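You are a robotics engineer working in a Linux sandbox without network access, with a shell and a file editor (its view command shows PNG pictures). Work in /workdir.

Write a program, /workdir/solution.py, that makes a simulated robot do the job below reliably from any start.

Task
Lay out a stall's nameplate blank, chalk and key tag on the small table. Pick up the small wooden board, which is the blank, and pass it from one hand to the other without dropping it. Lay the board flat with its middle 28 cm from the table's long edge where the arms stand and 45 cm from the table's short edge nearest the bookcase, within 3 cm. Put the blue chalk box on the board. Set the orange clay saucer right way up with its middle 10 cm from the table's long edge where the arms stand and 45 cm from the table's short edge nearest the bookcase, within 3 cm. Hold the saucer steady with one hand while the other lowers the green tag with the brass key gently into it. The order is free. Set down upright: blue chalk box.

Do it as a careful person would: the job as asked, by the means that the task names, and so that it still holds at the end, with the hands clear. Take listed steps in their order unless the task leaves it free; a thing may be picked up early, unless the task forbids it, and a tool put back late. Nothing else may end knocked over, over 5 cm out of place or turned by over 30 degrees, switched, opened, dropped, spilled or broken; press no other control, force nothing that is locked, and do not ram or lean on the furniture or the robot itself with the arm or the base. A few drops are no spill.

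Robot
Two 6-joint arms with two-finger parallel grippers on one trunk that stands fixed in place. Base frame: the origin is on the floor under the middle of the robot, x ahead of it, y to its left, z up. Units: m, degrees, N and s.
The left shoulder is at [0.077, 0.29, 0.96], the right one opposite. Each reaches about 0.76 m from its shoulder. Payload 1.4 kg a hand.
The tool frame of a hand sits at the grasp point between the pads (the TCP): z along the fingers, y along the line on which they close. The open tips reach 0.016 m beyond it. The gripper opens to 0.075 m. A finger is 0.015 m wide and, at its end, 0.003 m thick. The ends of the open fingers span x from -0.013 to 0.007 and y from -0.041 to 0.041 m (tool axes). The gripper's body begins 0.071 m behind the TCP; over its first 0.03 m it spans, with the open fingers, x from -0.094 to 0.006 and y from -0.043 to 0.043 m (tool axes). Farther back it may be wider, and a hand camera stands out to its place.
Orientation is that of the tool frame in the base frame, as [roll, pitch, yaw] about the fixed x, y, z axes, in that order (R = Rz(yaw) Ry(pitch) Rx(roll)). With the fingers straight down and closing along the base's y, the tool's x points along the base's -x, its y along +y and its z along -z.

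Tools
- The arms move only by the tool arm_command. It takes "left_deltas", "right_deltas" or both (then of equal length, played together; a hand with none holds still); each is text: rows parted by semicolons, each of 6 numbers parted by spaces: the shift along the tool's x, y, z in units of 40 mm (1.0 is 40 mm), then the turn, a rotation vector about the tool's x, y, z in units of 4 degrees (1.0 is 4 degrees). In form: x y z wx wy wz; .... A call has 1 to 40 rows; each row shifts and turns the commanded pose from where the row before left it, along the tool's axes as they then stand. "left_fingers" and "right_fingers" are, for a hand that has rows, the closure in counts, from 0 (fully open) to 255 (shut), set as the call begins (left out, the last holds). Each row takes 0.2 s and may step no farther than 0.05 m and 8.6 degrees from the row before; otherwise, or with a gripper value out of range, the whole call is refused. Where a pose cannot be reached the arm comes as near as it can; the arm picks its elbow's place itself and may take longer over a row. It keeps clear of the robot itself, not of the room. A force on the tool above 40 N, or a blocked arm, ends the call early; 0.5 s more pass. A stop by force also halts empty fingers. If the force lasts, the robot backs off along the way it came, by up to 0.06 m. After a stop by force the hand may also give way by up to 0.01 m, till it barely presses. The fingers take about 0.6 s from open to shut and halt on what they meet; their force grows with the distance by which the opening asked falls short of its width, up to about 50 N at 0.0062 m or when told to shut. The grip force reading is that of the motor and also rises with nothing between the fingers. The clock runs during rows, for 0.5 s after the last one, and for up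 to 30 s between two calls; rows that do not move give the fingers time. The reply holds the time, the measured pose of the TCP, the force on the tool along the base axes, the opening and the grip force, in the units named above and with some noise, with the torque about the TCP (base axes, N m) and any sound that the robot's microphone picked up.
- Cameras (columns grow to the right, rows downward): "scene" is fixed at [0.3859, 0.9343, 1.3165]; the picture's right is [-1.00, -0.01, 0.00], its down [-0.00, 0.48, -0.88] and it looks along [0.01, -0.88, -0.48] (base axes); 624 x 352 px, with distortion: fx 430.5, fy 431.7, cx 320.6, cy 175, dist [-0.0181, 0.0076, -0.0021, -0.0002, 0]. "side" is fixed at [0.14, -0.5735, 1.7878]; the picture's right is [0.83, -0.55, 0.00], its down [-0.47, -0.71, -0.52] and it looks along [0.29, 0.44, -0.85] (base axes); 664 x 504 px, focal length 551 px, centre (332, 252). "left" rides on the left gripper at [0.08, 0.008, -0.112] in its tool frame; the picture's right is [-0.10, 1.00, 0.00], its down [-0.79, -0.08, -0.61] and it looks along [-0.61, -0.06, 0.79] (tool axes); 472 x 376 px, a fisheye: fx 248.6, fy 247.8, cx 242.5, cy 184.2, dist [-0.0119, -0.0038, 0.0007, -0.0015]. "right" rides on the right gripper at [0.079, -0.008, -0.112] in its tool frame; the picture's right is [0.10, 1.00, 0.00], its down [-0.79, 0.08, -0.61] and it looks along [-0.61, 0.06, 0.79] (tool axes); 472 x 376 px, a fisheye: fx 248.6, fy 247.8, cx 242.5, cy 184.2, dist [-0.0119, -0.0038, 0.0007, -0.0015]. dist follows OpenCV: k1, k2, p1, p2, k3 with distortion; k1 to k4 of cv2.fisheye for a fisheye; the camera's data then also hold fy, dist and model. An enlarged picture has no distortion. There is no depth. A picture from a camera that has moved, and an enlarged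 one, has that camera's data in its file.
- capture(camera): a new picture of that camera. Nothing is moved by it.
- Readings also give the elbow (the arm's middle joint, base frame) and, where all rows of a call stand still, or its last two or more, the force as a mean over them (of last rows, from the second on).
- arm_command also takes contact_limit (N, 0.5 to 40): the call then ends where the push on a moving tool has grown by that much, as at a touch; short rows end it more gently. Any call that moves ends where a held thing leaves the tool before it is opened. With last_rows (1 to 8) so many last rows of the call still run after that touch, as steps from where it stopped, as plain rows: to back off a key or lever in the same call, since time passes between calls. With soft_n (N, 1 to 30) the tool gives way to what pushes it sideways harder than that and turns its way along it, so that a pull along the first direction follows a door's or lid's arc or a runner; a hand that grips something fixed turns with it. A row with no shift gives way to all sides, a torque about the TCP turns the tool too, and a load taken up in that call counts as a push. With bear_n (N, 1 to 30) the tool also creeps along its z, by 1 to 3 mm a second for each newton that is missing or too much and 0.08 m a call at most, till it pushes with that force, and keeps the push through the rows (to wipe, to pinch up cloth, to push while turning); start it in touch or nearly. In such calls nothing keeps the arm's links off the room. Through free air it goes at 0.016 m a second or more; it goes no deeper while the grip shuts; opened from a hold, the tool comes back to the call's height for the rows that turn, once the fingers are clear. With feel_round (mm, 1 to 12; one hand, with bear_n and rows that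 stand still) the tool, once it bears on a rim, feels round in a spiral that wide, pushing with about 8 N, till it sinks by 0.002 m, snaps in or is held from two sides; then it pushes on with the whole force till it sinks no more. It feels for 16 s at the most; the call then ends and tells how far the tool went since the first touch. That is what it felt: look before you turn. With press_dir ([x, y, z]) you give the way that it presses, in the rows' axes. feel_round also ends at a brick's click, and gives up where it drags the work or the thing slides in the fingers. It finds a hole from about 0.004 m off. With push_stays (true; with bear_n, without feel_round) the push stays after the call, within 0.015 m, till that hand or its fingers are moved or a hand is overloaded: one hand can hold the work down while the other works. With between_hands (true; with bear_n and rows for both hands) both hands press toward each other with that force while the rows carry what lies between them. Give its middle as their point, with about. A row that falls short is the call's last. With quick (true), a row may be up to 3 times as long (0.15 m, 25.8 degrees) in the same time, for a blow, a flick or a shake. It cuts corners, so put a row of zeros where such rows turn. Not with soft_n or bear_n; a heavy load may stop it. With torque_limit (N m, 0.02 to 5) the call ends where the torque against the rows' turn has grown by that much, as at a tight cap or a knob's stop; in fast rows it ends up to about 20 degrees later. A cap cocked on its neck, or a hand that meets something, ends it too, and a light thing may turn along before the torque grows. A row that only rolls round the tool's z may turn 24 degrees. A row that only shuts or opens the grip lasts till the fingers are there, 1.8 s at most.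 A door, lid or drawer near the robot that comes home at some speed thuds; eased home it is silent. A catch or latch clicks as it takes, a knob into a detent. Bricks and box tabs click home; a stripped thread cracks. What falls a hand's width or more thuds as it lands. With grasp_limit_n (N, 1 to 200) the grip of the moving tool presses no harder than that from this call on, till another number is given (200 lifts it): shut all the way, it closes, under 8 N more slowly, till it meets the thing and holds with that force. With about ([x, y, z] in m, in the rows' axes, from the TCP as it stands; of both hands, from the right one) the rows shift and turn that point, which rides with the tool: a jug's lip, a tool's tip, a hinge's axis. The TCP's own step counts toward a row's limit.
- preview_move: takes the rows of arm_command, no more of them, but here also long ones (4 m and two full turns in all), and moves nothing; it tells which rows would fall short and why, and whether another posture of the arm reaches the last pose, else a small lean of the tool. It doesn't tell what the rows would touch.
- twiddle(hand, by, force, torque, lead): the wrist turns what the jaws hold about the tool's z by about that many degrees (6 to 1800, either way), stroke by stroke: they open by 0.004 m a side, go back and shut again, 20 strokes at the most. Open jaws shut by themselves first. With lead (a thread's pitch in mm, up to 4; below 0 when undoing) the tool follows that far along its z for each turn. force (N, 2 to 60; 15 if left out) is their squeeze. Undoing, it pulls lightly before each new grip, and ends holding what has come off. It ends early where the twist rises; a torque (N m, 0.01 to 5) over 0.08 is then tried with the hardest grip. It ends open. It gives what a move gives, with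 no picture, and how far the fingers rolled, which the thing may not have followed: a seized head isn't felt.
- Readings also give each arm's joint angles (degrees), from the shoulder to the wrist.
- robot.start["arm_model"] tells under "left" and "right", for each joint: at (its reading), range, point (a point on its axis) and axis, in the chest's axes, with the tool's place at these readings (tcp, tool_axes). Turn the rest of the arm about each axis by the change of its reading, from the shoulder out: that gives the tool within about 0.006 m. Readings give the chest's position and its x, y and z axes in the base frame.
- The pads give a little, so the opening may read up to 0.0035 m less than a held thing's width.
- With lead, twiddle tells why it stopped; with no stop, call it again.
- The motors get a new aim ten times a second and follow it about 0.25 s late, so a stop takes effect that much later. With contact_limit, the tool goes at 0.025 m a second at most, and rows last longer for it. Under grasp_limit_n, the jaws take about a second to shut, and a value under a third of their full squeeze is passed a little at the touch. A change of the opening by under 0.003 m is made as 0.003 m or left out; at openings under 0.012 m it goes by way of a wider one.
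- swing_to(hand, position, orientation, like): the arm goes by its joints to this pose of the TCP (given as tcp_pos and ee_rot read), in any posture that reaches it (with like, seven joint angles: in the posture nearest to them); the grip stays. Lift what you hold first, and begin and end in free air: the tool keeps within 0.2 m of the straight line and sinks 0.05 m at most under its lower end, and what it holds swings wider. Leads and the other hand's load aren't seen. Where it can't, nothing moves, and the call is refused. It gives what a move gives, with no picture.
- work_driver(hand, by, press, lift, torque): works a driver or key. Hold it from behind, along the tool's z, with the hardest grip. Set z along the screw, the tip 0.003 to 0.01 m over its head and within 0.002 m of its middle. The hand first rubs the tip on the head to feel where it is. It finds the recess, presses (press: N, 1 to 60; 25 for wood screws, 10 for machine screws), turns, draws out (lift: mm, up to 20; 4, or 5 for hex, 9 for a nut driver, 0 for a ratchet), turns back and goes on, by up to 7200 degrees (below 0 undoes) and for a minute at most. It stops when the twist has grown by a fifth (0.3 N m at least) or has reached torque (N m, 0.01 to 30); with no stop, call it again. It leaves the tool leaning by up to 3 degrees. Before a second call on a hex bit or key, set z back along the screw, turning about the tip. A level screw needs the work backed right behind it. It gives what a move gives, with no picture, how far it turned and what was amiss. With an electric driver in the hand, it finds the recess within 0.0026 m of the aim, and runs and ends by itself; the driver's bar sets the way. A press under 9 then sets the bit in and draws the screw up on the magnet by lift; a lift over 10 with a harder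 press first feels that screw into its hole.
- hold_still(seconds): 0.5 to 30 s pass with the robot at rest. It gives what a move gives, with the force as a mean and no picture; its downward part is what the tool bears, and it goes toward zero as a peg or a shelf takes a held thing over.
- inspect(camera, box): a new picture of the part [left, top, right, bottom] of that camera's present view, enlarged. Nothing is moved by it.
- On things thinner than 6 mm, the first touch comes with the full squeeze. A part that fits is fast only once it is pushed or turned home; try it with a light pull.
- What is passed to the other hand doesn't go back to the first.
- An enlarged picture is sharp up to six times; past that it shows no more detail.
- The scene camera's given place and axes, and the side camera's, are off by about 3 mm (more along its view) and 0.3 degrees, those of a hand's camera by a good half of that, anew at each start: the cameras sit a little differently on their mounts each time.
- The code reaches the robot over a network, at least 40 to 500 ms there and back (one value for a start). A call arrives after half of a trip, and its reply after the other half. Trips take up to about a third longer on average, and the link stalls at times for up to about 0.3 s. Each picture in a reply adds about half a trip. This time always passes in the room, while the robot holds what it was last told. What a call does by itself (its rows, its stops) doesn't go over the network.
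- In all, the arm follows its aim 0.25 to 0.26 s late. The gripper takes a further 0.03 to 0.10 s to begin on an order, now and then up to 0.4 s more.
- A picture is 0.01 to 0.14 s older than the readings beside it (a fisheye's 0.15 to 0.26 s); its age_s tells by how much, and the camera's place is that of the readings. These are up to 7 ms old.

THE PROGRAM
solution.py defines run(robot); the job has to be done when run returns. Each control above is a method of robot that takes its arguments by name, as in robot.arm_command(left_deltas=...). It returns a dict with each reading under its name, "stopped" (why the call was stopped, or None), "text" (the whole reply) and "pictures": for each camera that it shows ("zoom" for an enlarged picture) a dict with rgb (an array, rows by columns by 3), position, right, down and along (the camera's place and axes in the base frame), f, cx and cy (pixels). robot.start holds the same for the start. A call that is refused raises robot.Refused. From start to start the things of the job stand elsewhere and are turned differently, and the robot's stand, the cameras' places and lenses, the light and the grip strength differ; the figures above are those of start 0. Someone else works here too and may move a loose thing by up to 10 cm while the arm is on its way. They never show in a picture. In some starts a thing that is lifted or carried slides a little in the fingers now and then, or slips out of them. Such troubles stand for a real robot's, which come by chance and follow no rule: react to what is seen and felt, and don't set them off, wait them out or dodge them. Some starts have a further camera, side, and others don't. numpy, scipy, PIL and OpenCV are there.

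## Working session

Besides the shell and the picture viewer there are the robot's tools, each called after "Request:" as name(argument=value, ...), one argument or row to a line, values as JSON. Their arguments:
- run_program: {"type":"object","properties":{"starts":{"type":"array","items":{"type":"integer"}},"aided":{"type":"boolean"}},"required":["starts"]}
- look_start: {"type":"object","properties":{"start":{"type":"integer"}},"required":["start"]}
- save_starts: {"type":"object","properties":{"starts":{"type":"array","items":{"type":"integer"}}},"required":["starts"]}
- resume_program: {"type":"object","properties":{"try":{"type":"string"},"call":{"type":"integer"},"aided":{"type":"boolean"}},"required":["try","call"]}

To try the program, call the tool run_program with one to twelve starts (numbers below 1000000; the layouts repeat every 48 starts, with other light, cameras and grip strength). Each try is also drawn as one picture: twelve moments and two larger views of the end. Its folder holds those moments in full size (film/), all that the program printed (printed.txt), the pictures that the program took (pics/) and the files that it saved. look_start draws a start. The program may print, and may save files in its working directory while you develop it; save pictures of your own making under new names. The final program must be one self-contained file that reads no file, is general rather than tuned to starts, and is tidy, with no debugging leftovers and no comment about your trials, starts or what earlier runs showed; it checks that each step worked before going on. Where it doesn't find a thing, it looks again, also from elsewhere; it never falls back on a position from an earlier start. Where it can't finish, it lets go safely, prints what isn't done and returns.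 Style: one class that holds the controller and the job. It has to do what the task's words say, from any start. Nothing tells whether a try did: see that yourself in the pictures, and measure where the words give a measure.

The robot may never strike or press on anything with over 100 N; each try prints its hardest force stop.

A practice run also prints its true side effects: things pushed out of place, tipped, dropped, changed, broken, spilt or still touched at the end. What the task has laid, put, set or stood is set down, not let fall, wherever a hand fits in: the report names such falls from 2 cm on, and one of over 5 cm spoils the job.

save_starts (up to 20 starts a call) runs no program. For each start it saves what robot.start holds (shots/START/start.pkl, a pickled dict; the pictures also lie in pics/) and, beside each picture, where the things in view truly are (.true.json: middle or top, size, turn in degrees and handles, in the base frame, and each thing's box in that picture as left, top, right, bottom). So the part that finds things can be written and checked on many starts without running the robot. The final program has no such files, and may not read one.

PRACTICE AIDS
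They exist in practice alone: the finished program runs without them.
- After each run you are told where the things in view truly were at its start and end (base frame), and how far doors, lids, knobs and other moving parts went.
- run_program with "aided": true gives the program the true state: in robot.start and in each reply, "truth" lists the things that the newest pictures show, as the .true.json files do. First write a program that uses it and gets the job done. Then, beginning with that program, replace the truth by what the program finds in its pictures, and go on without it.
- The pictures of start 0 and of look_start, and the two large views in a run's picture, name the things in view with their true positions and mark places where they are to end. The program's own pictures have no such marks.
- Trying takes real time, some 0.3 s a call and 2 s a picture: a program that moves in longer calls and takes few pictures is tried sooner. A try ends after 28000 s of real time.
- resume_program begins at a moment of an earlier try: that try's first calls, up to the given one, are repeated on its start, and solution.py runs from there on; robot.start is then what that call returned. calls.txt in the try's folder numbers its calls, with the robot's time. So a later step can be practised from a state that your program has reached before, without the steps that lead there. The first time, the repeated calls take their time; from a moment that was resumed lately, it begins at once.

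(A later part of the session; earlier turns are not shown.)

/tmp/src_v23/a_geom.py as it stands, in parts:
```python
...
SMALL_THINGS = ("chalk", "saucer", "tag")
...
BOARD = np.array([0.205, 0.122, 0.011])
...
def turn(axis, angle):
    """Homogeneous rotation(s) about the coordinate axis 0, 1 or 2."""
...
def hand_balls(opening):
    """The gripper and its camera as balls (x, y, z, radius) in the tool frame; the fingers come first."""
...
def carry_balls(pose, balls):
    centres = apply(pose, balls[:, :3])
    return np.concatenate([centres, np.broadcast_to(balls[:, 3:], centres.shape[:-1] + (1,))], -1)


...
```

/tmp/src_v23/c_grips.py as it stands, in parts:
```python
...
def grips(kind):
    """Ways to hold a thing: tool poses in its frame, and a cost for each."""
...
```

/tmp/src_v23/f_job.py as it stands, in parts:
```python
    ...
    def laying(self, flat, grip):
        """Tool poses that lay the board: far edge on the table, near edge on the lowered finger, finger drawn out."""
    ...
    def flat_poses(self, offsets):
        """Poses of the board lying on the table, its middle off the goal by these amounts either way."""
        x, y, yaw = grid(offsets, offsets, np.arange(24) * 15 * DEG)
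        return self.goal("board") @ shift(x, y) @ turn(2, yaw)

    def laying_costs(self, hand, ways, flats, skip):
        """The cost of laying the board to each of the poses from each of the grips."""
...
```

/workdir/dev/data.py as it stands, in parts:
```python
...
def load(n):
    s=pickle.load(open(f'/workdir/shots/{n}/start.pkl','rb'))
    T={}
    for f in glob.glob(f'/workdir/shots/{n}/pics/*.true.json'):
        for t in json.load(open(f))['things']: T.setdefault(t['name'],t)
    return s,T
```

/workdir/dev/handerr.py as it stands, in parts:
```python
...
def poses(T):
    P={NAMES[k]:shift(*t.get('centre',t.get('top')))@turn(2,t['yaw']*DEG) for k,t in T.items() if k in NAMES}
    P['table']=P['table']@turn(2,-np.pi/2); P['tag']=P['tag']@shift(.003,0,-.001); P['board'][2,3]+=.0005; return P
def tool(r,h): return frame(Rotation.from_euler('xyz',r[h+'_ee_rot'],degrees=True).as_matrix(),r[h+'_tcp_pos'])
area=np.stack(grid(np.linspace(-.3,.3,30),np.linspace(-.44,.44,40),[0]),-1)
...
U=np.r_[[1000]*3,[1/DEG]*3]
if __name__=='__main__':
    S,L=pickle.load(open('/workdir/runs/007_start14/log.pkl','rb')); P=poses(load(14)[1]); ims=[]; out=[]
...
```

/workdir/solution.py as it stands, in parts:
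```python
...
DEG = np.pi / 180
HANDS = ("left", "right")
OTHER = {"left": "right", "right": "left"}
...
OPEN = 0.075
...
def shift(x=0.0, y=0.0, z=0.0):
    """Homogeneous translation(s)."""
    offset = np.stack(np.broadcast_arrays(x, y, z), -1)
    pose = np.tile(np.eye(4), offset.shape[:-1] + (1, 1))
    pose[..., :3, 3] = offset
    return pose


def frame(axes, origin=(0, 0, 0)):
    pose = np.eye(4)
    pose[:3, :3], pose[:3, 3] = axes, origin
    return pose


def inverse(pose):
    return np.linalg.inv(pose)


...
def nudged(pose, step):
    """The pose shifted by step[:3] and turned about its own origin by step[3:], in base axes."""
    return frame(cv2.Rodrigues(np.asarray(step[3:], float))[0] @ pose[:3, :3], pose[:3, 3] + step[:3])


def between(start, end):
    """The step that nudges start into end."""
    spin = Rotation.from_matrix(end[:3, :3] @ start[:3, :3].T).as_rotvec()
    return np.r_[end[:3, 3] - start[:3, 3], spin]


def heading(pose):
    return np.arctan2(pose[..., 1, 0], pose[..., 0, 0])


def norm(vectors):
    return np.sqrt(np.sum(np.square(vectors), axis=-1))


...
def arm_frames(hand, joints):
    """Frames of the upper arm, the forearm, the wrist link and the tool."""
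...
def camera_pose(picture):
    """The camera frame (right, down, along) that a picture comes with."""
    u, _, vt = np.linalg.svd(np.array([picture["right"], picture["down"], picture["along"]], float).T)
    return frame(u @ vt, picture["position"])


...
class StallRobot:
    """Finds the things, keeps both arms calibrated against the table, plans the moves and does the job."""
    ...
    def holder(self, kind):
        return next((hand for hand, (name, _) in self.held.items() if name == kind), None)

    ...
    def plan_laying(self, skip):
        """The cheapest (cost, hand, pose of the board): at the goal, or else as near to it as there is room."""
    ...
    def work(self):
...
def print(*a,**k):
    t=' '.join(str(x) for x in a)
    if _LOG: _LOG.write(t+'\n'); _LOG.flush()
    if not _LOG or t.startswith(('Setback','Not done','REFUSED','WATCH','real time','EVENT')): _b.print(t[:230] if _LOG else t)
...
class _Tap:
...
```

Request:
run_program(
  starts=[2174],
  aided=false,
)

```text
start 2174: the program ran to its end; ended at 280 s after 185 calls; force stops 0; side effects: none; picture: runs/027_start2174/film.png
truly, at the start (base frame, m): small wooden board middle [0.61, -0.11, 0.84], turned -180.0 degrees; side table top top [0.57, 0.05, 0.74], turned 90.0 degrees; blue chalk box middle [0.336, 0.007, 0.758], turned -126.0 degrees; clay saucer middle [0.71, 0.242, 0.754], turned -103.0 degrees; green key fob middle [0.442, 0.173, 0.748], turned 164.0 degrees; brass key middle [0.497, 0.171, 0.742], turned to 1.1 degrees (shut -125.0, open 45.0)
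truly, at the end (base frame, m): small wooden board middle [0.543, 0.045, 0.745], turned 106.0 degrees; side table top top [0.57, 0.05, 0.74], turned 90.0 degrees; blue chalk box middle [0.544, 0.044, 0.769], turned -59.0 degrees; clay saucer middle [0.363, 0.045, 0.754], turned 149.0 degrees; green key fob middle [0.378, 0.047, 0.753], turned 61.0 degrees
truly, parts that move: brass key turns from -125 (shut) to 45 (open) degrees: 1.1 at the start, -125 to 1.6 on the way, -125 at the end; key ring turns from -100 (shut) to 100 (open) degrees: 1.9 at the start, -100 to 2.2 on the way, 2 at the end
EVENT #88 {'right hand out of reach, approached as far as the arm can': "row 1 (row 1: the arm can't take that pose from this posture; short by 0.0 m and 4.0 degrees)"}
real time 601 cpu 38
```

```bash
cd /workdir && cat dev/resume.py; echo ----; sed -n 1,40p runs/027_start2174/log.txt | cut -c1-260; echo ----; ls runs/026_start2174/pics | head -100 | tr '\n' ' '; cat dev/ed.py
```

```text
def _main(tap):
    P={c:tap.capture(camera=c)['pictures'][c] for c in('scene','side','left','right')}
    tap.start=dict(tap.hold_still(seconds=.5),pictures=P)
    s=StallRobot(tap); s.passed=True
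    for h in HANDS: s.anchor(h)
    if 'mug' in tap.truth: s.things['mug']=shift(*tap.truth['mug']['centre'])@shift(0,.018)
    u0=StallRobot.undone; StallRobot.undone=lambda s:[u for u in u0(s) if u[0] in _ONLY]
    s.chalk_in_doubt='chalk' in _ONLY
    s.work(); tap.capture(camera='side'); print('EVENT end',_tr(s,'chalk'),_tr(s,'board'))
_ONLY=('board','chalk')
----
   #0 look left None False err [ 0.9 -1.   2.  -1.4 -0.5  0.5] w 74.9  
   #0 look right None False err [ 2.2 -7.   5.2  0.2 -3.8 -2.2] w 74.9  
   #2 survey 6s table [570  46 740] yaw -0 tilt 0; board [ 610 -112  840] yaw -1 tilt 0; mug [ 610 -112  788] yaw -1 tilt 0; saucer [711 240 754] yaw 0 tilt 0; chalk [336   7 758] yaw 54 tilt 0; tag [440 171 747] yaw -22 tilt 0 handle 6
   #7 look left None False err [ 1.6 -3.3  2.  -1.1 -1.  -0.1] w 74.9  
   #8 look right None False err [ 2.9 -4.3  5.9  1.  -4.2 -1.6] w 74.9  
   #8 survey 5s table [570  46 740] yaw -0 tilt 0; board [ 610 -113  840] yaw -1 tilt 0; mug [ 610 -113  788] yaw -1 tilt 0; saucer [711 239 754] yaw 0 tilt 0; chalk [337   6 758] yaw 54 tilt 0; tag [440 171 747] yaw -22 tilt 0 handle 6
[#8 7s] pass_board
   plan 6.10 right skip ((),) (0.6s)
   plan 1.77 left skip ({'chalk', 'saucer', 'tag'},) (1.1s)
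   plan 2.21 left skip ({'saucer', 'tag'},) (0.9s)
   plan 1.77 left skip ({'chalk', 'tag'},) (1.0s)
   plan 4.95 left skip ({'chalk', 'saucer'},) (0.5s)
[#8 7s] put_aside tag
[#8 7s] close_on left tag
   #11 look left tag True err [ 1.1 -1.5  1.2 -1.1  0.   0.4] w 67.8 [441 172 747] yaw -17 tilt 0 
   #13 look left tag True err [ 1.  -2.3  1.3 -1.  -0.   0.2] w 67.8 [441 172 747] yaw -16 tilt 0 
   #15 look left tag True err [ 1.2 -2.4  1.3 -1.  -0.1  0.2] w 67.8 [440 171 747] yaw -21 tilt 0 
   #19 shut left 0.041 20.3 [3.0, -2.0, 4.0] [-19.  51.  84.  45.   1.   2.]
   #21 look left tag True err [ 0.7 -1.2  1.4 -1.  -0.   0.4] w 41.0 [440 171 839] yaw -20 tilt 0 inhand [-0.4 -0.4 -0.2  0.   0.1 -0.6]
[#21 30s] set_down left
   #23 look left tag True err [ 2.5 -3.1  3.2 -1.1 -1.1  0.3] w 40.6 [341 363 841] yaw 45 tilt 0 inhand [-0.1 -0.8  1.   0.   0.4 -1. ]
[#29 49s] let_go left
   #35 look left None False err [ 0.3 -2.9  1.9 -1.  -1.1  0.2] w 51.8  
   #36 look right None False err [ 3.1 -4.8  4.5  1.  -4.2 -1.6] w 74.9  
   #36 survey 5s table [570  46 740] yaw -0 tilt 0; board [ 610 -112  840] yaw -0 tilt 0; mug [ 610 -112  788] yaw -0 tilt 0; saucer [711 239 754] yaw 0 tilt 0; chalk [337   6 758] yaw 54 tilt 0; tag [340 365 747] yaw 45 tilt 0 handle 6
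[#36 56s] pass_board
   plan 2.21 left skip ((),) (1.0s)
[#36 56s] close_on left board
   #41 look left board True err [ 1.4 -2.3 -0.4 -0.1 -0.1 -1. ] w 59.8 [ 610 -111  840] yaw -0 tilt 0 
   #45 look left board True err [ 0.4 -2.7 -1.8  0.1 -0.1 -1.1] w 59.8 [ 610 -111  840] yaw -0 tilt 0 
   #49 look left board True err [-0.2 -2.8 -2.3  0.1 -0.2 -1.1] w 59.8 [ 610 -111  840] yaw -0 tilt 0 
   #50 shut left 0.0106 50.1 [-0.6, 0.9, 0.5] [-57.  79.  66. -55.  58.  90.]
   #54 look left board True err [-0.7 -2.9 -3.   0.1 -0.2 -1.1] w 10.6 [ 611 -113  873] yaw -0 tilt 0 inhand [ 0.1  0.  -1.3 -0.  -0.  -0.2]
   plan 1.81 left skip ((),) (0.4s)
   #58 look left board True err [-2.8 -1.4 -2.   0.2  0.  -1. ] w 10.6 [557 -61 949] yaw -40 tilt 1 inhand [-1.9  0.4 -1.4  0.2  0.  -0.3]
[#58 79s] close_on right board
   #63 look right board True err [-11.   -9.1   7.1   0.2  -2.    1.4] w 60.2 [558 -61 949] yaw -40 tilt 1 
   #67 look right board True err [-11.6  -9.6   7.5   0.2  -2.1   1.5] w 60.2 [558 -60 948] yaw -40 tilt 2 
   #71 look right board True err [-11.9  -9.7   7.2   0.4  -2.    1.6] w 60.2 [557 -62 949] yaw -40 tilt 2 
   #72 shut right 0.0106 49.9 [-2.6, -0.7, 1.3] [  6.  48. 108. -64.  58.  92.]
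----
000_left.json 000_left.png 000_right.json 000_right.png 000_scene.json 000_scene.png 000_side.json 000_side.png 001_zoom.json 001_zoom.png 002_zoom.json 002_zoom.png 006_scene.json 006_scene.png 007_side.json 007_side.png 008_left.json 008_left.png 009_right.json 009_right.png 013_left.json 013_left.png 016_left.json 016_left.png 023_scene.json 023_scene.png 024_side.json 024_side.png 025_left.json 025_left.png 026_right.json 026_right.png 027_zoom.json 027_zoom.png 028_zoom.json 028_zoom.png 032_right.json 032_right.png 033_zoom.json 033_zoom.png 034_zoom.json 034_zoom.png 036_right.json 036_right.png 037_zoom.json 037_zoom.png 038_zoom.json 038_zoom.png 042_right.json 042_right.png 043_zoom.json 043_zoom.png 044_zoom.json 044_zoom.png 049_right.json 049_right.png 050_zoom.json 050_zoom.png 051_zoom.json 051_zoom.png 054_right.json 054_right.png 055_zoom.json 055_zoom.png 056_zoom.json 056_zoom.png 060_left.json 060_left.png 061_zoom.json 061_zoom.png 062_zoom.json 062_zoom.png 064_left.json 064_left.png 065_zoom.json 065_zoom.png 066_zoom.json 066_zoom.png 068_left.json 068_left.png 069_zoom.json 069_zoom.png 070_zoom.json 070_zoom.png 077_left.json 077_left.png 078_zoom.json 078_zoom.png 079_zoom.json 079_zoom.png 080_scene.json 080_scene.png 081_side.json 081_side.png 082_right.json 082_right.png 085_scene.json 085_scene.png 086_side.json 086_side.png import re
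def sub(f,old,new):
    p='/workdir/src/'+f+'.py'; s=open(p).read(); assert s.count(old)==1,(f,s.count(old),old); open(p,'w').write(s.replace(old,new))
def func(f,name,new):
    """replace a whole def"""
    p='/workdir/src/'+f+'.py'; L=open(p).read().split('\n')
    i=[k for k,l in enumerate(L) if re.match(r'(    )?def %s\('%name,l)]; assert len(i)==1,(name,i); i=i[0]
    ind=len(L[i])-len(L[i].lstrip()); j=i+1
    while j<len(L) and (not L[j].strip() or len(L[j])-len(L[j].lstrip())>ind): j+=1
    while not L[j-1].strip(): j-=1
    L[i:j+(not new.strip())]=new.strip('\n').split('\n') if new.strip() else []; open(p,'w').write('\n'.join(L))
```

```bash
cd /workdir/dev && export OMP_NUM_THREADS=1 OPENBLAS_NUM_THREADS=1 && timeout 280 python3 mock.py "[14]" v "s.things['tag']=shift(.425,.106,.747)@turn(2,50*DEG); s.handle_ways=s.handle_ways[:6]" | grep -v "look\|shut" | cut -c1-150 | head -50
```

```text
[#2 4s] pass_board
   plan 4.95 right skip ((),) (0.6s)
[#2 4s] close_on right board
   #8 settle left over [-3.6 -1.7 -6.5 -0.2  0.3 -0.2] [0.7, 0.4, 0.0]
   #12 settle left over [-1.3  0.8  5.   0.8 -0.8 -0.2] [0.7, 0.4, 0.0]
   #15 settle left over [ 1.3 -0.8 -5.  -0.8  0.8  0.2] [0.7, 0.4, 0.0]
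   plan 3.44 right skip ((),) (0.3s)
[#21 35s] close_on left board
   #27 settle left over [-2.2  1.1  4.8  0.1 -0.8 -0.2] [-0.7, -0.1, 0.8]
   #31 settle left over [-2.   1.3  4.9  0.2 -1.1 -0.2] [-0.7, -0.1, 0.8]
   #34 settle left over [ 2.  -1.3 -4.9 -0.2  1.1  0.2] [-0.7, -0.1, 0.8]
[#35 57s] let_go right
[#38 67s] lay_board
   plan 1.50 left skip ((),) (0.0s)
   #43 settle left over [-2.5 -0.  -2.3 -0.   0.8 -0. ] [-0.7, -0.1, 0.8]
[#49 88s] place_chalk
   plan 0.38 right skip ((),) (5.0s)
[#49 88s] close_on right chalk
   #55 settle left over [-1.3 -2.   2.4  0.1  0.1  0.3] [0.7, 0.4, 0.0]
   #59 settle left over [-1.  -1.8  2.7  0.1  0.1  0.3] [0.7, 0.4, 0.0]
   #62 settle left over [ 1.   1.8 -2.8 -0.1 -0.1 -0.3] [0.7, 0.4, 0.0]
[#64 110s] set_down right board
   #69 settle left over [ 1.5  2.   9.1  0.5 -0.5  0.5] [0.7, 0.4, 0.0]
[#70 121s] let_go right
[#73 129s] place_saucer
   plan 0.00 left skip ((),) (0.2s)
[#73 129s] close_on left saucer
   #79 settle left over [-1.2  1.1  4.3  0.2  0.   0.4] [-0.7, -0.1, 0.8]
   #83 settle left over [-1.  -0.8  4.5  0.2  0.   0.3] [-0.7, -0.1, 0.8]
   #86 settle left over [ 1.   0.8 -4.5 -0.2 -0.  -0.3] [-0.7, -0.1, 0.8]
[#88 151s] set_down left
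   #93 settle left over [ 0.7 -0.3  4.  -0.1 -0.3 -0. ] [-0.7, -0.1, 0.8]
[#94 164s] let_go left
[#97 170s] place_tag
   plan 3.28 left skip ((),) (9.4s)
[#97 170s] close_on left tag
   #103 settle left over [ 2.4 -2.1  6.6 -0.2 -0.9  0.2] [-0.7, -0.1, 0.8]
   #107 settle left over [ 3.  -2.3  6.6 -0.2 -0.9  0.2] [-0.7, -0.1, 0.8]
   #110 settle left over [-3.1  2.4 -6.5  0.2  0.9 -0.2] [-0.7, -0.1, 0.8]
   plan 0.57 left skip ((),) (0.7s)
[#113 198s] close_on right saucer
   #119 settle left over [ 3.1  0.9  6.9  0.7 -0.6  0.1] [0.7, 0.4, 0.0]
   #123 settle left over [ 3.5  1.3  6.8  0.7 -0.6  0.1] [0.7, 0.4, 0.0]
   #126 settle left over [-3.5 -1.4 -6.8 -0.7  0.6 -0.1] [0.7, 0.4, 0.0]
[#127 218s] set_down left saucer
   #132 settle left over [ 4.4 -0.2  5.3 -0.1 -1.   0.2] [-0.7, -0.1, 0.8]
[#137 242s] let_go left
[#140 249s] let_go right

14 rss 173 calls 143 256s cpu 27 4.95r 3.44r 1.50l 0.38r 0.00l 3.28l 0.57l 
```

```bash
cd /workdir/runs/026_start2174/pics && python3 -c "
import cv2,numpy as np
fs=['023_scene','024_side','077_left','080_scene','081_side','082_right']
ims=[]
for f in fs:
    im=cv2.imread(f+'.png'); im=(255*(im/255.)**.7).astype(np.uint8); s=min(520/im.shape[1],400/im.shape[0]); im=cv2.resize(im,None,fx=s,fy=s); c=np.zeros((400,520,3),np.uint8); c[:im.shape[0],:im.shape[1]]=im; cv2.putText(c,f,(5,392),0,.6,(0,255,255),2); ims.append(c)
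cv2.imwrite('/tmp/f2174.png',np.vstack([np.hstack(ims[:3]),np.hstack(ims[3:])]))
"; cat 077_left.json
```

```text
{"position": [0.3886, 0.2089, 0.9385], "right": [0.0279, 0.0363, -0.9989], "down": [0.2615, 0.9643, 0.0423], "along": [0.9648, -0.2624, 0.0174], "f": 248.6, "cx": 242.5, "cy": 184.2, "fy": 247.8, "dist": [-0.0119, -0.0038, 0.0007, -0.0015], "model": "fisheye", "age_s": 0.205}
```

View /tmp/f2174.png

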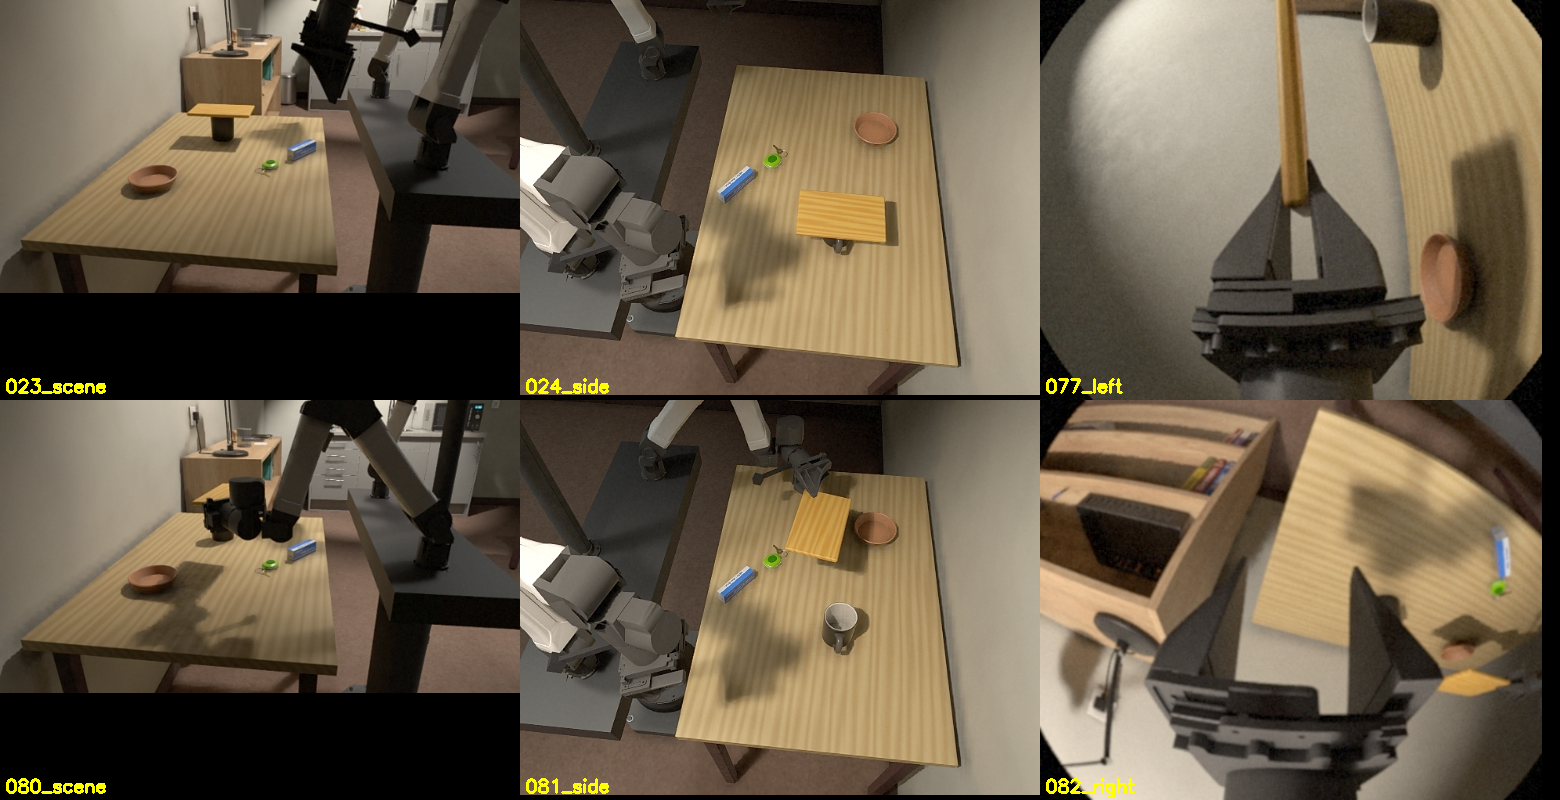

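```bash
cd /workdir/dev && export OMP_NUM_THREADS=1 OPENBLAS_NUM_THREADS=1 && cat > layrob.py <<'EOF'
"""how robust is the laying plan to small changes of the measured grip and of the arm's bias?"""
import sys,os,io,contextlib,time; sys.path[:0]=['/workdir','/workdir/dev']
from handerr import load,poses
import solution as S; from solution import *
np.set_printoptions(precision=1,suppress=True,linewidth=200)
def bot(n):
    class R: pass
    r=R(); r.start,T=load(n); r.t0=time.time()+1e6; r.n=0; r.t=0; P=poses(T)
    s=StallRobot(r); s.things=dict(P); s.things['mug']=shift(z=-.053)@P['board']; s.handle_ways=heading(P['table'])+np.r_[17:23]*15*DEG
    s.reading=dict(s.reading)
    for h in HANDS: put(s,h,arm_frames(h,s.REST[h])[3])
    return s
def put(s,h,T):
    s.reading[h+'_tcp_pos']=T[:3,3]; s.reading[h+'_ee_rot']=Rotation.from_matrix(T[:3,:3]).as_euler('xyz',degrees=True)
def quiet(f,*a):
    with contextlib.redirect_stdout(io.StringIO()): return f(*a)
def trial(s,rng,k=12):
    c,giver,first,meet,second=quiet(s.plan_pass,())
    t=OTHER[giver]; put(s,t,meet@second); s.reading[t+'_width']=.0106; out=[]
    for i in range(k):
        s.held={t:('board',nudged(np.eye(4),rng.normal(0,1,6)*[.002,.001,.002,.4*DEG,.8*DEG,.4*DEG]*(i>0))@inverse(second))}
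        s.bias[t]=rng.multivariate_normal(np.zeros(27),s.doubt[t])*(i>=k//2)
        out.append(quiet(s.plan_laying,())[0])
    return c,giver,np.arctan2(second[1,2],second[0,2])/DEG,np.array(out)
if __name__=='__main__':
    rng=np.random.default_rng(0)
    for n in eval(sys.argv[1]):
        s=bot(n)
        if len(sys.argv)>2: exec(sys.argv[2])
        try: print(n,'pass %.1f %s way %.0f'%(r:=trial(s,rng))[:3],r[3],flush=True)
        except ValueError: print(n,'no pass')
EOF
timeout 250 python3 layrob.py "[14]" "s.things['tag']=shift(.425,.106,.747)@turn(2,50*DEG)"; timeout 300 python3 layrob.py "range(48)"
```

```text
14 pass 5.0 right way 60 [1.5 1.8 1.7 1.7 1.3 1.4 2.  1.4 1.4 1.7 2.1 1.9]
0 pass 3.3 left way -105 [0.6 0.6 0.6 0.6 0.5 0.6 0.6 0.6 0.6 0.6 0.6 0.6]
1 pass 2.2 left way -90 [0.8 0.8 0.8 0.9 0.8 0.9 0.7 0.9 0.9 0.7 0.8 0.9]
2 pass 3.8 left way -75 [1.2 1.2 1.2 1.1 1.2 1.2 1.4 1.2 1.1 1.3 1.3 1.5]
3 pass 3.7 left way -105 [1.  1.  1.  0.9 0.9 1.  1.  1.  1.  1.  1.  1.1]
4 pass 3.0 left way -120 [1.2 1.2 1.1 1.2 1.2 1.2 1.2 1.3 1.3 1.1 1.3 1.4]
5 pass 2.9 right way 0 [0.8 0.8 0.9 0.8 0.9 0.8 0.8 0.9 0.9 0.9 0.8 0.9]
6 pass 3.3 left way -105 [0.3 0.4 0.2 0.3 0.2 0.3 0.3 0.3 0.3 0.2 0.4 0.4]
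7 pass 3.0 left way -105 [0.9 0.9 0.9 0.9 0.9 0.9 0.9 0.9 0.9 0.9 0.9 1.1]
8 pass 3.8 left way -105 [1.2 1.  1.2 1.2 1.3 1.  1.1 1.2 1.2 1.2 1.2 1.3]
9 pass 3.9 right way 90 [0.9 0.9 0.9 0.9 0.9 0.9 1.  0.9 0.9 0.8 0.8 0.8]
10 pass 2.1 left way -90 [1. 1. 1. 1. 1. 1. 1. 1. 1. 1. 1. 1.]
11 pass 2.3 left way -90 [0.6 0.6 0.6 0.6 0.6 0.6 0.6 0.6 0.6 0.6 0.6 0.6]
12 pass 1.8 left way -105 [0.4 0.3 0.3 0.4 0.5 0.4 0.3 0.4 0.3 0.3 0.3 0.4]
13 pass 3.1 left way -105 [0.4 0.3 0.4 0.4 0.4 0.5 0.3 0.4 0.4 0.4 0.5 0.3]
14 pass 2.6 left way -75 [1.1 1.1 1.  1.2 1.  1.  1.  1.  1.2 1.3 1.  1.3]
15 pass 4.1 left way -165 [0.9 1.  0.9 0.9 1.  1.  1.  1.  1.  1.  0.9 0.9]
16 pass 1.4 left way -90 [0.3 0.3 0.3 0.3 0.3 0.3 0.3 0.3 0.3 0.3 0.3 0.3]
17 pass 2.1 left way -90 [0.3 0.2 0.4 0.3 0.2 0.2 0.2 0.4 0.3 0.2 0.6 0.1]
18 pass 4.0 left way -15 [1.  1.  1.  1.  1.  1.  1.1 1.1 0.9 1.1 1.2 1.1]
19 pass 5.0 left way -90 [1.4 1.4 1.4 1.4 1.5 1.4 1.3 1.6 1.3 1.4 1.4 1.3]
20 pass 3.3 left way -105 [0.9 1.  0.9 0.9 0.9 1.  0.9 0.9 0.9 0.9 0.9 1. ]
21 pass 4.6 left way -45 [2.3 3.6 2.3 4.4 3.1 3.6 4.4 2.2 2.5 2.4 3.9 2.6]
22 pass 4.7 left way 150 [1.8 1.7 1.7 1.9 1.8 1.8 1.5 1.7 1.6 2.  2.  2.2]
23 pass 1.8 left way -105 [0.3 0.3 0.2 0.2 0.3 0.3 0.3 0.2 0.2 0.3 0.3 0.3]
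24 pass 2.5 left way -105 [0.3 0.2 0.3 0.3 0.3 0.2 0.3 0.3 0.2 0.3 0.3 0.3]
25 pass 1.6 left way -105 [0.3 0.4 0.3 0.3 0.3 0.3 0.4 0.3 0.2 0.3 0.3 0.3]
26 pass 4.8 left way -105 [1.2 1.1 1.2 1.  1.1 1.1 0.9 1.1 2.2 1.1 0.9 1. ]
27 pass 4.3 left way 165 [1.6 1.6 1.7 1.7 1.6 1.6 1.7 1.6 1.6 1.6 1.6 1.5]
28 pass 1.7 left way -90 [0.6 0.6 0.6 0.6 0.6 0.6 0.6 0.6 0.6 0.6 0.6 0.6]
29 pass 2.2 left way -90 [0.8 0.8 0.8 0.9 0.8 0.8 0.8 0.8 0.9 0.8 0.8 0.8]
30 pass 3.6 left way -105 [1.2 1.2 1.2 1.2 1.2 1.3 1.2 1.2 1.2 1.2 1.2 1.2]
31 pass 2.8 left way -105 [0.8 0.8 0.8 0.9 0.8 0.8 0.8 0.8 0.8 0.8 0.8 0.9]
32 pass 5.0 left way -75 [3.1 3.1 3.1 3.1 3.2 3.1 3.1 3.  3.1 3.  3.1 3.1]
33 pass 1.4 left way -90 [0.2 0.2 0.2 0.2 0.2 0.2 0.2 0.2 0.2 0.2 0.2 0.2]
34 pass 3.4 left way -90 [1.  1.2 1.  0.9 1.  1.1 1.2 1.  1.2 1.1 1.  1. ]
35 pass 2.7 left way -90 [1. 1. 1. 1. 1. 1. 1. 1. 1. 1. 1. 1.]
36 pass 5.0 left way 180 [2.4 2.4 2.5 2.4 2.4 2.5 2.4 2.3 2.7 2.4 2.3 2.3]
37 pass 4.1 left way -105 [1.  1.  1.  1.  1.  0.9 0.9 1.  1.  1.  1.1 0.9]
38 pass 4.5 left way -105 [0.9 0.9 0.9 1.  0.9 1.  1.  0.9 0.9 1.  1.  1. ]
39 pass 2.1 left way -90 [1.  1.  1.  1.  1.  1.  1.  1.  0.9 0.9 1.  1.3]
40 pass 1.6 left way -90 [0.4 0.4 0.4 0.4 0.4 0.4 0.4 0.4 0.4 0.4 0.4 0.4]
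41 pass 1.4 left way -90 [0.1 0.1 0.1 0.2 0.2 0.2 0.2 0.1 0.1 0.1 0.2 0.1]
42 pass 2.8 left way -75 [1.  1.  1.1 1.  1.  1.1 1.  1.  1.  1.1 1.  1. ]
43 pass 3.3 left way -105 [0.3 0.3 0.2 0.3 0.3 0.3 0.3 0.3 0.3 0.2 0.3 0.3]
44 pass 3.7 right way 0 [0.8 0.9 0.9 0.9 0.9 0.9 0.9 0.8 0.9 0.8 0.8 0.9]
45 pass 3.3 left way -105 [1.1 1.  1.  1.2 1.1 1.1 1.1 1.1 1.  1.2 1.1 1.1]
46 pass 3.7 left way -105 [1.  1.  1.  0.9 1.  1.  0.9 0.9 0.9 1.  0.9 1. ]
47 pass 3.2 left way -105 [1.1 1.1 1.1 1.1 1.  1.1 1.1 1.1 1.1 1.1 1.1 1.1]
```

```bash
cd /workdir/dev && export OMP_NUM_THREADS=1 OPENBLAS_NUM_THREADS=1 && cat > picreplay.py <<'EOF'
"""replay a try from its saved pictures (arms mocked, hand poses taken from the pictures)"""
import sys,os,io,json,glob,pickle,time,signal; sys.path[:0]=['/workdir','/workdir/dev']
import solution as S; from solution import *
run_dir,start_from=sys.argv[1:3]
ST=pickle.load(open('/workdir/runs/%s/log.pkl'%start_from,'rb'))[0]
F=[f for f in sorted(glob.glob('/workdir/runs/%s/pics/*.png'%run_dir)) if '/000_' not in f]
os.chdir('/tmp')
def pic(f): return dict(json.load(open(f[:-3]+'json')),rgb=cv2.imread(f)[...,::-1].copy())
class M:
    class Refused(Exception): pass
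    def __init__(s):
        s.start=ST; s.i=0; s.r={k:v for k,v in ST.items() if k not in('pictures','arm_model')}
        s.T={h:frame(Rotation.from_euler('xyz',s.r[h+'_ee_rot'],degrees=True).as_matrix(),s.r[h+'_tcp_pos']) for h in HANDS}
        s.mount={h:inverse(s.T[h])@camera_pose(ST['pictures'][h]) for h in HANDS}
    def nxt(s,name):
        f=F[s.i]; s.i+=1; assert f.endswith(name+'.png'),(f,name); return {'pictures':{name:pic(f)}}
    def capture(s,camera): return s.nxt(camera)
    def inspect(s,**a): return s.nxt('zoom')
    def hold_still(s,**a): return s.r
    def swing_to(s,hand,position,orientation,like):
        s.T[hand]=frame(Rotation.from_euler('xyz',orientation,degrees=True).as_matrix(),position); return s.r
    def arm_command(s,**a):
        s.r=dict(s.r)
        for h in HANDS:
            if h+'_deltas' not in a: continue
            for row in a[h+'_deltas'].split(';'):
                v=np.array(row.split(),float); s.T[h]=s.T[h]@nudged(np.eye(4),np.r_[v[:3]*.04,v[3:]*4*DEG]); s.r['time']+=.2
            T=camera_pose(json.load(open(next(f for f in F[s.i:] if f.endswith(h+'.png'))[:-3]+'json')))@inverse(s.mount[h]); d=between(T,s.T[h])
            if norm(d[:3])>.035 or norm(d[3:])>.12: T=s.T[h]; print('      far',h,d*S._U)
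            s.r[h+'_tcp_pos']=T[:3,3]; s.r[h+'_ee_rot']=Rotation.from_matrix(T[:3,:3]).as_euler('xyz',degrees=True)
            if h+'_fingers' in a: s.r[h+'_width']=OPEN*(1-a[h+'_fingers']/255) or .0106
        return s.r
class Done(BaseException): pass
def lay(s):
    pickle.dump({q:v for q,v in s.__dict__.items() if q not in('robot','latest')},open('/tmp/laystate.pkl','wb'))
    g=inverse(s.held[s.holder('board')][1]); print('grip at',g[:3,3]*1000,'way %.2f'%(np.arctan2(g[1,2],g[0,2])/DEG)); s.plan_laying(()); raise Done
StallRobot.lay_board=lay
signal.alarm(250)
try: StallRobot(S._Tap(M())).work()
except Done: pass
EOF
timeout 280 python3 picreplay.py 026_start2174 027_start2174 2>&1 | grep -v "settle left" | cut -c1-250
```

```text
   #0 look left None False err [ 0.9 -1.   2.  -1.4 -0.5  0.5] w 74.9  
   #0 look right None False err [ 2.2 -7.   5.2  0.2 -3.8 -2.2] w 74.9  
   #2 survey 2s table [570  46 740] yaw -0 tilt 0; board [ 610 -112  840] yaw -1 tilt 0; mug [ 610 -112  788] yaw -1 tilt 0; saucer [711 240 754] yaw 0 tilt 0; chalk [336   7 758] yaw 54 tilt 0; tag [440 171 747] yaw -22 tilt 0 handle 6
   #7 look left None False err [ 1.3 -3.2  2.1 -1.1 -1.1 -0. ] w 74.9  
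   #8 look right None False err [ 3.2 -4.6  5.3  1.  -4.1 -1.7] w 74.9  
   #8 survey 1s table [570  46 740] yaw -0 tilt 0; board [ 610 -113  840] yaw -1 tilt 0; mug [ 610 -113  788] yaw -1 tilt 0; saucer [711 240 754] yaw 0 tilt 0; chalk [337   6 758] yaw 54 tilt 0; tag [440 171 747] yaw -22 tilt 0 handle 6
[#8 3s] pass_board
   plan 6.12 right skip ((),) (0.7s)
   plan 1.77 left skip ({'tag', 'saucer', 'chalk'},) (1.1s)
   plan 4.99 left skip ({'saucer', 'chalk'},) (0.6s)
   plan 1.77 left skip ({'tag', 'chalk'},) (1.2s)
   plan 2.21 left skip ({'tag', 'saucer'},) (1.0s)
[#8 3s] put_aside tag
[#8 3s] close_on left tag
      far left [-160.7  203.8  210.8    1.   -14.7    9.4]
   #11 look left tag True err [ 1.4 -0.2  1.8 -1.1 -0.   0.4] w 67.9 [435 157 747] yaw -10 tilt 0 
   #13 look left tag False err [ 1.8 -0.9  1.3 -1.1 -0.1  0.3] w 67.9 [435 157 747] yaw -10 tilt 0 
Setback: the tag is not where it was
[#13 7s] recover
[#14 7s] let_go left
      far left [ 152.1 -221.1 -238.2   -2.8   14.2    2.8]
      far left [ 153.9 -223.3 -172.1   -3.2   13.6    2.8]
   #21 look left None False err [ 1.7 -2.8  1.6 -1.1 -1.1 -0. ] w 67.9  
   #22 look right None False err [ 3.2 -4.5  4.2  1.  -4.1 -1.6] w 74.9  
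   #24 survey 2s table [570  46 740] yaw -0 tilt 0; board [ 610 -112  840] yaw -1 tilt 0; mug [ 610 -112  788] yaw -1 tilt 0; saucer [712 240 754] yaw 0 tilt 0; chalk [337   6 758] yaw 54 tilt 0; tag [423 102 747] yaw 58 tilt 0 handle 6
[#24 11s] pass_board
   plan 3.87 right skip ((),) (0.6s)
[#24 11s] close_on right board
      far right [-174.9 -331.3  196.    70.2   48.7  -41.9]
   #29 look right board True err [ 5.6 -4.1 10.4  3.  -2.   1. ] w 60.0 [ 609 -112  840] yaw -0 tilt 0 
   #33 look right board True err [ 3.6 -3.2  9.8  2.9 -2.2  1.3] w 60.0 [ 609 -113  840] yaw -0 tilt 0 
   #37 look right board True err [ 2.9 -4.6  8.4  2.7 -2.3  1.2] w 60.0 [ 609 -112  841] yaw -0 tilt 0 
      far right [  1.9   3.3 -39.6   2.   -1.4   1. ]
Setback: the right hand did not get to the board
[#40 20s] recover
[#41 20s] let_go right
      far right [-59.6  15.    5.7   0.2  -0.7  -0.2]
      far right [-242.4 -311.6  160.5   71.    47.2  -42.5]
Traceback (most recent call last):
  File "/workdir/dev/picreplay.py", line 39, in <module>
    try: StallRobot(S._Tap(M())).work()
         ~~~~~~~~~~~~~~~~~~~~~~~~~~~~^^
  File "/workdir/solution.py", line 1634, in work
    self.attempt(self.look_around)
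    ~~~~~~~~~~~~^^^^^^^^^^^^^^^^^^
  File "/workdir/solution.py", line 1592, in attempt
    step(*arguments)
    ~~~~^^^^^^^^^^^^
  File "/workdir/solution.py", line 1582, in look_around
    self.survey()
    ~~~~~~~~~~~^^
  File "/workdir/solution.py", line 1689, in g
    o=f(s,*a,**k)
  File "/workdir/solution.py", line 851, in survey
    picture = (pictures or self.robot.capture(camera=camera)["pictures"])[camera]
                           ~~~~~~~~~~~~~~~~~~^^^^^^^^^^^^^^^
  File "/workdir/solution.py", line 1674, in f
    try: o=getattr(s.r,k)(**a)
           ~~~~~~~~~~~~~~^^^^^
  File "/workdir/dev/picreplay.py", line 17, in capture
    def capture(s,camera): return s.nxt(camera)
                                  ~~~~~^^^^^^^^
  File "/workdir/dev/picreplay.py", line 16, in nxt
    f=F[s.i]; s.i+=1; assert f.endswith(name+'.png'),(f,name); return {'pictures':{name:pic(f)}}
                             ~~~~~~~~~~^^^^^^^^^^^^^
AssertionError: ('/workdir/runs/026_start2174/pics/049_right.png', 'scene')
```

```bash
cd /workdir/dev && export OMP_NUM_THREADS=1 OPENBLAS_NUM_THREADS=1 && python3 - <<'EOF'
s=open('picreplay.py').read()
s=s.replace("StallRobot.lay_board=lay","StallRobot.lay_board=lay; StallRobot.settle=lambda *a,**k:None")
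s=s.replace("            s.r[h+'_tcp_pos']=T[:3,3]; s.r[h+'_ee_rot']=Rotation.from_matrix(T[:3,:3]).as_euler('xyz',degrees=True)","            if h+'_fingers' not in a: s.r[h+'_tcp_pos']=T[:3,3]; s.r[h+'_ee_rot']=Rotation.from_matrix(T[:3,:3]).as_euler('xyz',degrees=True)")
open('picreplay.py','w').write(s)
EOF
timeout 280 python3 picreplay.py 026_start2174 027_start2174 2>&1 | grep -v "settle left" | tail -n +25 | cut -c1-250 | head -40
```

```text
   #24 survey 2s table [570  46 740] yaw -0 tilt 0; board [ 610 -112  840] yaw -1 tilt 0; mug [ 610 -112  788] yaw -1 tilt 0; saucer [712 240 754] yaw 0 tilt 0; chalk [337   6 758] yaw 54 tilt 0; tag [423 102 747] yaw 58 tilt 0 handle 6
[#24 11s] pass_board
   plan 3.87 right skip ((),) (0.7s)
[#24 11s] close_on right board
      far right [-174.9 -331.3  196.    70.2   48.7  -41.9]
   #29 look right board True err [ 5.6 -4.1 10.4  3.  -2.   1. ] w 60.0 [ 609 -112  840] yaw -0 tilt 0 
   #33 look right board True err [ 3.6 -3.2  9.8  2.9 -2.2  1.3] w 60.0 [ 609 -113  840] yaw -0 tilt 0 
   #37 look right board True err [ 2.9 -4.6  8.4  2.7 -2.3  1.2] w 60.0 [ 609 -112  841] yaw -0 tilt 0 
      far right [  0.6  -2.5 -40.7   0.4   0.1   0.5]
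   #38 shut right 0.0106 0.0 [0.4, 0.1, -1.0] [ 46.  67. 101. -75. -62. -90.]
   #42 look right board True err [ 2.5 -4.6  9.1  2.7 -2.6  1.2] w 10.6 [ 609 -112  873] yaw -1 tilt 1 inhand [-0.2  0.7  0.3 -0.3  0.2 -0.5]
   plan 2.79 right skip ((),) (0.3s)
   #46 look right board True err [-13.2  -2.9  11.7   1.4  -1.4   2.1] w 10.6 [544  71 949] yaw 81 tilt 2 inhand [-5.5  0.7  1.9 -0.4  0.7 -0.1]
[#46 26s] close_on left board
      far left [-208.9  163.6   75.5   97.1    8.   -30.5]
   #51 look left board True err [-3.4  1.5  2.3 -0.1 -0.3 -0.9] w 60.0 [542  74 949] yaw 81 tilt 2 
   #55 look left board True err [-3.8  1.6  2.6 -0.1 -0.4 -1. ] w 60.0 [542  75 949] yaw 81 tilt 2 
   #59 look left board True err [-3.5  2.2  2.9 -0.2 -0.2 -1.1] w 60.0 [542  75 948] yaw 81 tilt 2 
   #60 shut left 0.0106 0.0 [0.2, -0.3, -0.4] [  4.  41. 123. -73. -57. -92.]
[#60 35s] let_go right
      far right [235.8 367.3 -54.2 -22.8 -98.7 101.7]
      far right [209.9 311.3 -76.8 -19.6 -94.8 102.8]
   #66 look left board True err [-4.1  1.8  0.8 -0.2  0.2 -1.2] w 10.6 [541  75 944] yaw 81 tilt 3 inhand [-0.3  2.   1.2  0.9 -0.   0.2]
   #69 look right None False err [ 3.3 -3.9  3.3  1.  -4.3 -1.3] w 60.0  
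   #69 survey 1s table [570  46 740] yaw -0 tilt 0; board [541  75 944] yaw 81 tilt 3; mug [ 610 -112  788] yaw -1 tilt 0; saucer [711 238 754] yaw 0 tilt 0; chalk [337   6 758] yaw 54 tilt 0; tag [423 102 747] yaw 58 tilt 0 handle 6
grip at [90.1 41.   2. ] way -135.02
   plan 0.90 left skip ((),) (0.0s)
```

```bash
cd /workdir/dev && export OMP_NUM_THREADS=1 OPENBLAS_NUM_THREADS=1 && cat > laystate.py <<'EOF'
from layrob import *
import pickle
s=bot(14); s.__dict__.update(pickle.load(open('/tmp/laystate.pkl','rb'))); H=s.held['left'][1]
for d in (-2,-.3,0,.3,2):
    s.held={'left':('board',H@turn(2,d*DEG))}; g=inverse(s.held['left'][1])
    print('way %.2f'%(np.arctan2(g[1,2],g[0,2])/DEG),'plan %.2f'%quiet(s.plan_laying,())[0],'with the small things gone %.2f'%quiet(s.plan_laying,SMALL_THINGS)[0])
EOF
timeout 200 python3 laystate.py
```

```text
way -133.02 plan inf with the small things gone inf
way -134.72 plan inf with the small things gone inf
way -135.02 plan 0.90 with the small things gone 0.90
way -135.32 plan 0.90 with the small things gone 0.90
way -137.02 plan 1.00 with the small things gone 0.93
```

```bash
cd /workdir/dev && export OMP_NUM_THREADS=1 OPENBLAS_NUM_THREADS=1 && cat > layall.py <<'EOF'
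from layrob import *
s=bot(14); ways,_=grips('board')
B=hand_balls(BOARD[2])
for h in ('left',):
    c=s.laying_costs(h,ways,s.flat_poses([0]),SMALL_THINGS).min(1); rows={}
    for g,k in zip(ways,c):
        way=np.arctan2(g[1,2],g[0,2]); up=np.sign(g[2,1]); short=abs(g[0,3])>.085
        skew=round(((way/DEG+(90 if short else 0))%180-90)*up)
        t=s.laying(shift(z=BOARD[2]/2),g)[0]; b=carry_balls(t,B); low=(b[:,2]-b[:,3])[22:]
        rows.setdefault((bool(short),skew),[]).append((k,low.min()*1000,np.arccos((t@inverse(g))[2,2])/DEG))
    for key in sorted(rows): r=np.array(rows[key]); print(h,'short' if key[0] else 'long','skew*up',key[1],'n',len(r),'feasible',np.isfinite(r[:,0]).sum(),'lowest mm',np.unique(r[:,1].round()),'tilt',np.unique(r[:,2].round()))
EOF
timeout 200 python3 layall.py
```

```text
left long skew*up -45 n 20 feasible 10 lowest mm [-11.  -7.  -4.  -3.  -1.  11.] tilt [11. 12. 14. 16. 17. 21.]
left long skew*up -30 n 20 feasible 20 lowest mm [14.] tilt [16.]
left long skew*up -15 n 16 feasible 16 lowest mm [16.] tilt [16.]
left long skew*up 0 n 20 feasible 20 lowest mm [16.] tilt [16.]
left long skew*up 15 n 16 feasible 16 lowest mm [9.] tilt [16.]
left long skew*up 30 n 20 feasible 20 lowest mm [2.] tilt [16.]
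left long skew*up 45 n 20 feasible 10 lowest mm [-6. 11.] tilt [11. 12. 14. 16. 17. 21.]
left short skew*up -45 n 4 feasible 4 lowest mm [11.] tilt [11.]
left short skew*up -30 n 8 feasible 8 lowest mm [13.] tilt [11.]
left short skew*up -15 n 8 feasible 8 lowest mm [14.] tilt [11.]
left short skew*up 0 n 12 feasible 12 lowest mm [14.] tilt [11.]
left short skew*up 15 n 8 feasible 8 lowest mm [10.] tilt [11.]
left short skew*up 30 n 8 feasible 8 lowest mm [5.] tilt [11.]
left short skew*up 45 n 4 feasible 4 lowest mm [-1.] tilt [11.]
```

```bash
cd /workdir/dev && export OMP_NUM_THREADS=1 OPENBLAS_NUM_THREADS=1 && cat > lopside.py <<'EOF'
from layrob import *
g0=S.grips
def sk(g):
    way=np.arctan2(g[1,2],g[0,2]); up=np.sign(g[2,1]); short=abs(g[0,3])>.085
    return round(((way/DEG+(90 if short else 0))%180-90)*up)
def g1(k):
    W,c=g0(k); m=np.array([sk(g)<40 for g in W]); return W[m],c[m]
for n in eval(sys.argv[1]):
    s=bot(n); o=[]
    for g in (g0,g1):
        S.grips=g; p=quiet(s.plan_pass,()); o.append('%.1f'%p[0]+(' %s %d %d'%(p[1][0],sk(p[2]),sk(p[4])) if len(p)>1 else ''))
    if o[0]!=o[1] or '45' in o[0]: print(n,o,flush=True)
EOF
(timeout 280 python3 lopside.py "range(24)" > /tmp/l1.txt &  timeout 280 python3 lopside.py "range(24,48)" > /tmp/l2.txt; wait); cat /tmp/l1.txt /tmp/l2.txt; cat fault.py
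```

```text
21 ['4.6 l 0 -45', '4.6 l 0 -45']
# development only: let each listed thing fall once, to test the recovery
_FAULTS=['chalk','board','tag','saucer']; _MODE=dict(chalk=1,tag=1,saucer=1); _LIMIT=2400
_send0=StallRobot.send
def _send(s,hand,aims,**o):
    k=s.held.get(hand,(None,))[0]
    if not hasattr(s,'_dropped'): s._dropped=set(); s._rng=np.random.default_rng(int(abs(s.robot.start['left_tcp_pos'][0])*1e4)); s._when={q:s._rng.integers(2) for q in('chalk','saucer','tag','board')}; s._cnt=collections.Counter(); s._when.update(_MODE)
    if k in _FAULTS and k not in s._dropped and not o and len(aims)>3 and (k!='board' or s.passed or s._when[k]==0):
        s._cnt[k]+=1
        if s._cnt[k]>s._when[k] or k=='board':
            s._dropped.add(k); m=max(1,min(len(aims)-1,int(len(aims)*s._rng.uniform(.4,.8))))
            print('EVENT injected drop of',k,'mode',s._when[k],'row',m,len(aims))
            _send0(s,hand,aims[:m])
            _send0(s,hand,aims[m:],**{hand+'_fingers':int(255*(1-min(s.width(hand)+(.06 if k=='board' else .012),OPEN)/OPEN))})
            return _send0(s,hand,np.tile(aims[-1],(6,1)),**{hand+'_fingers':255})
    return _send0(s,hand,aims,**o)
StallRobot.send=_send
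```

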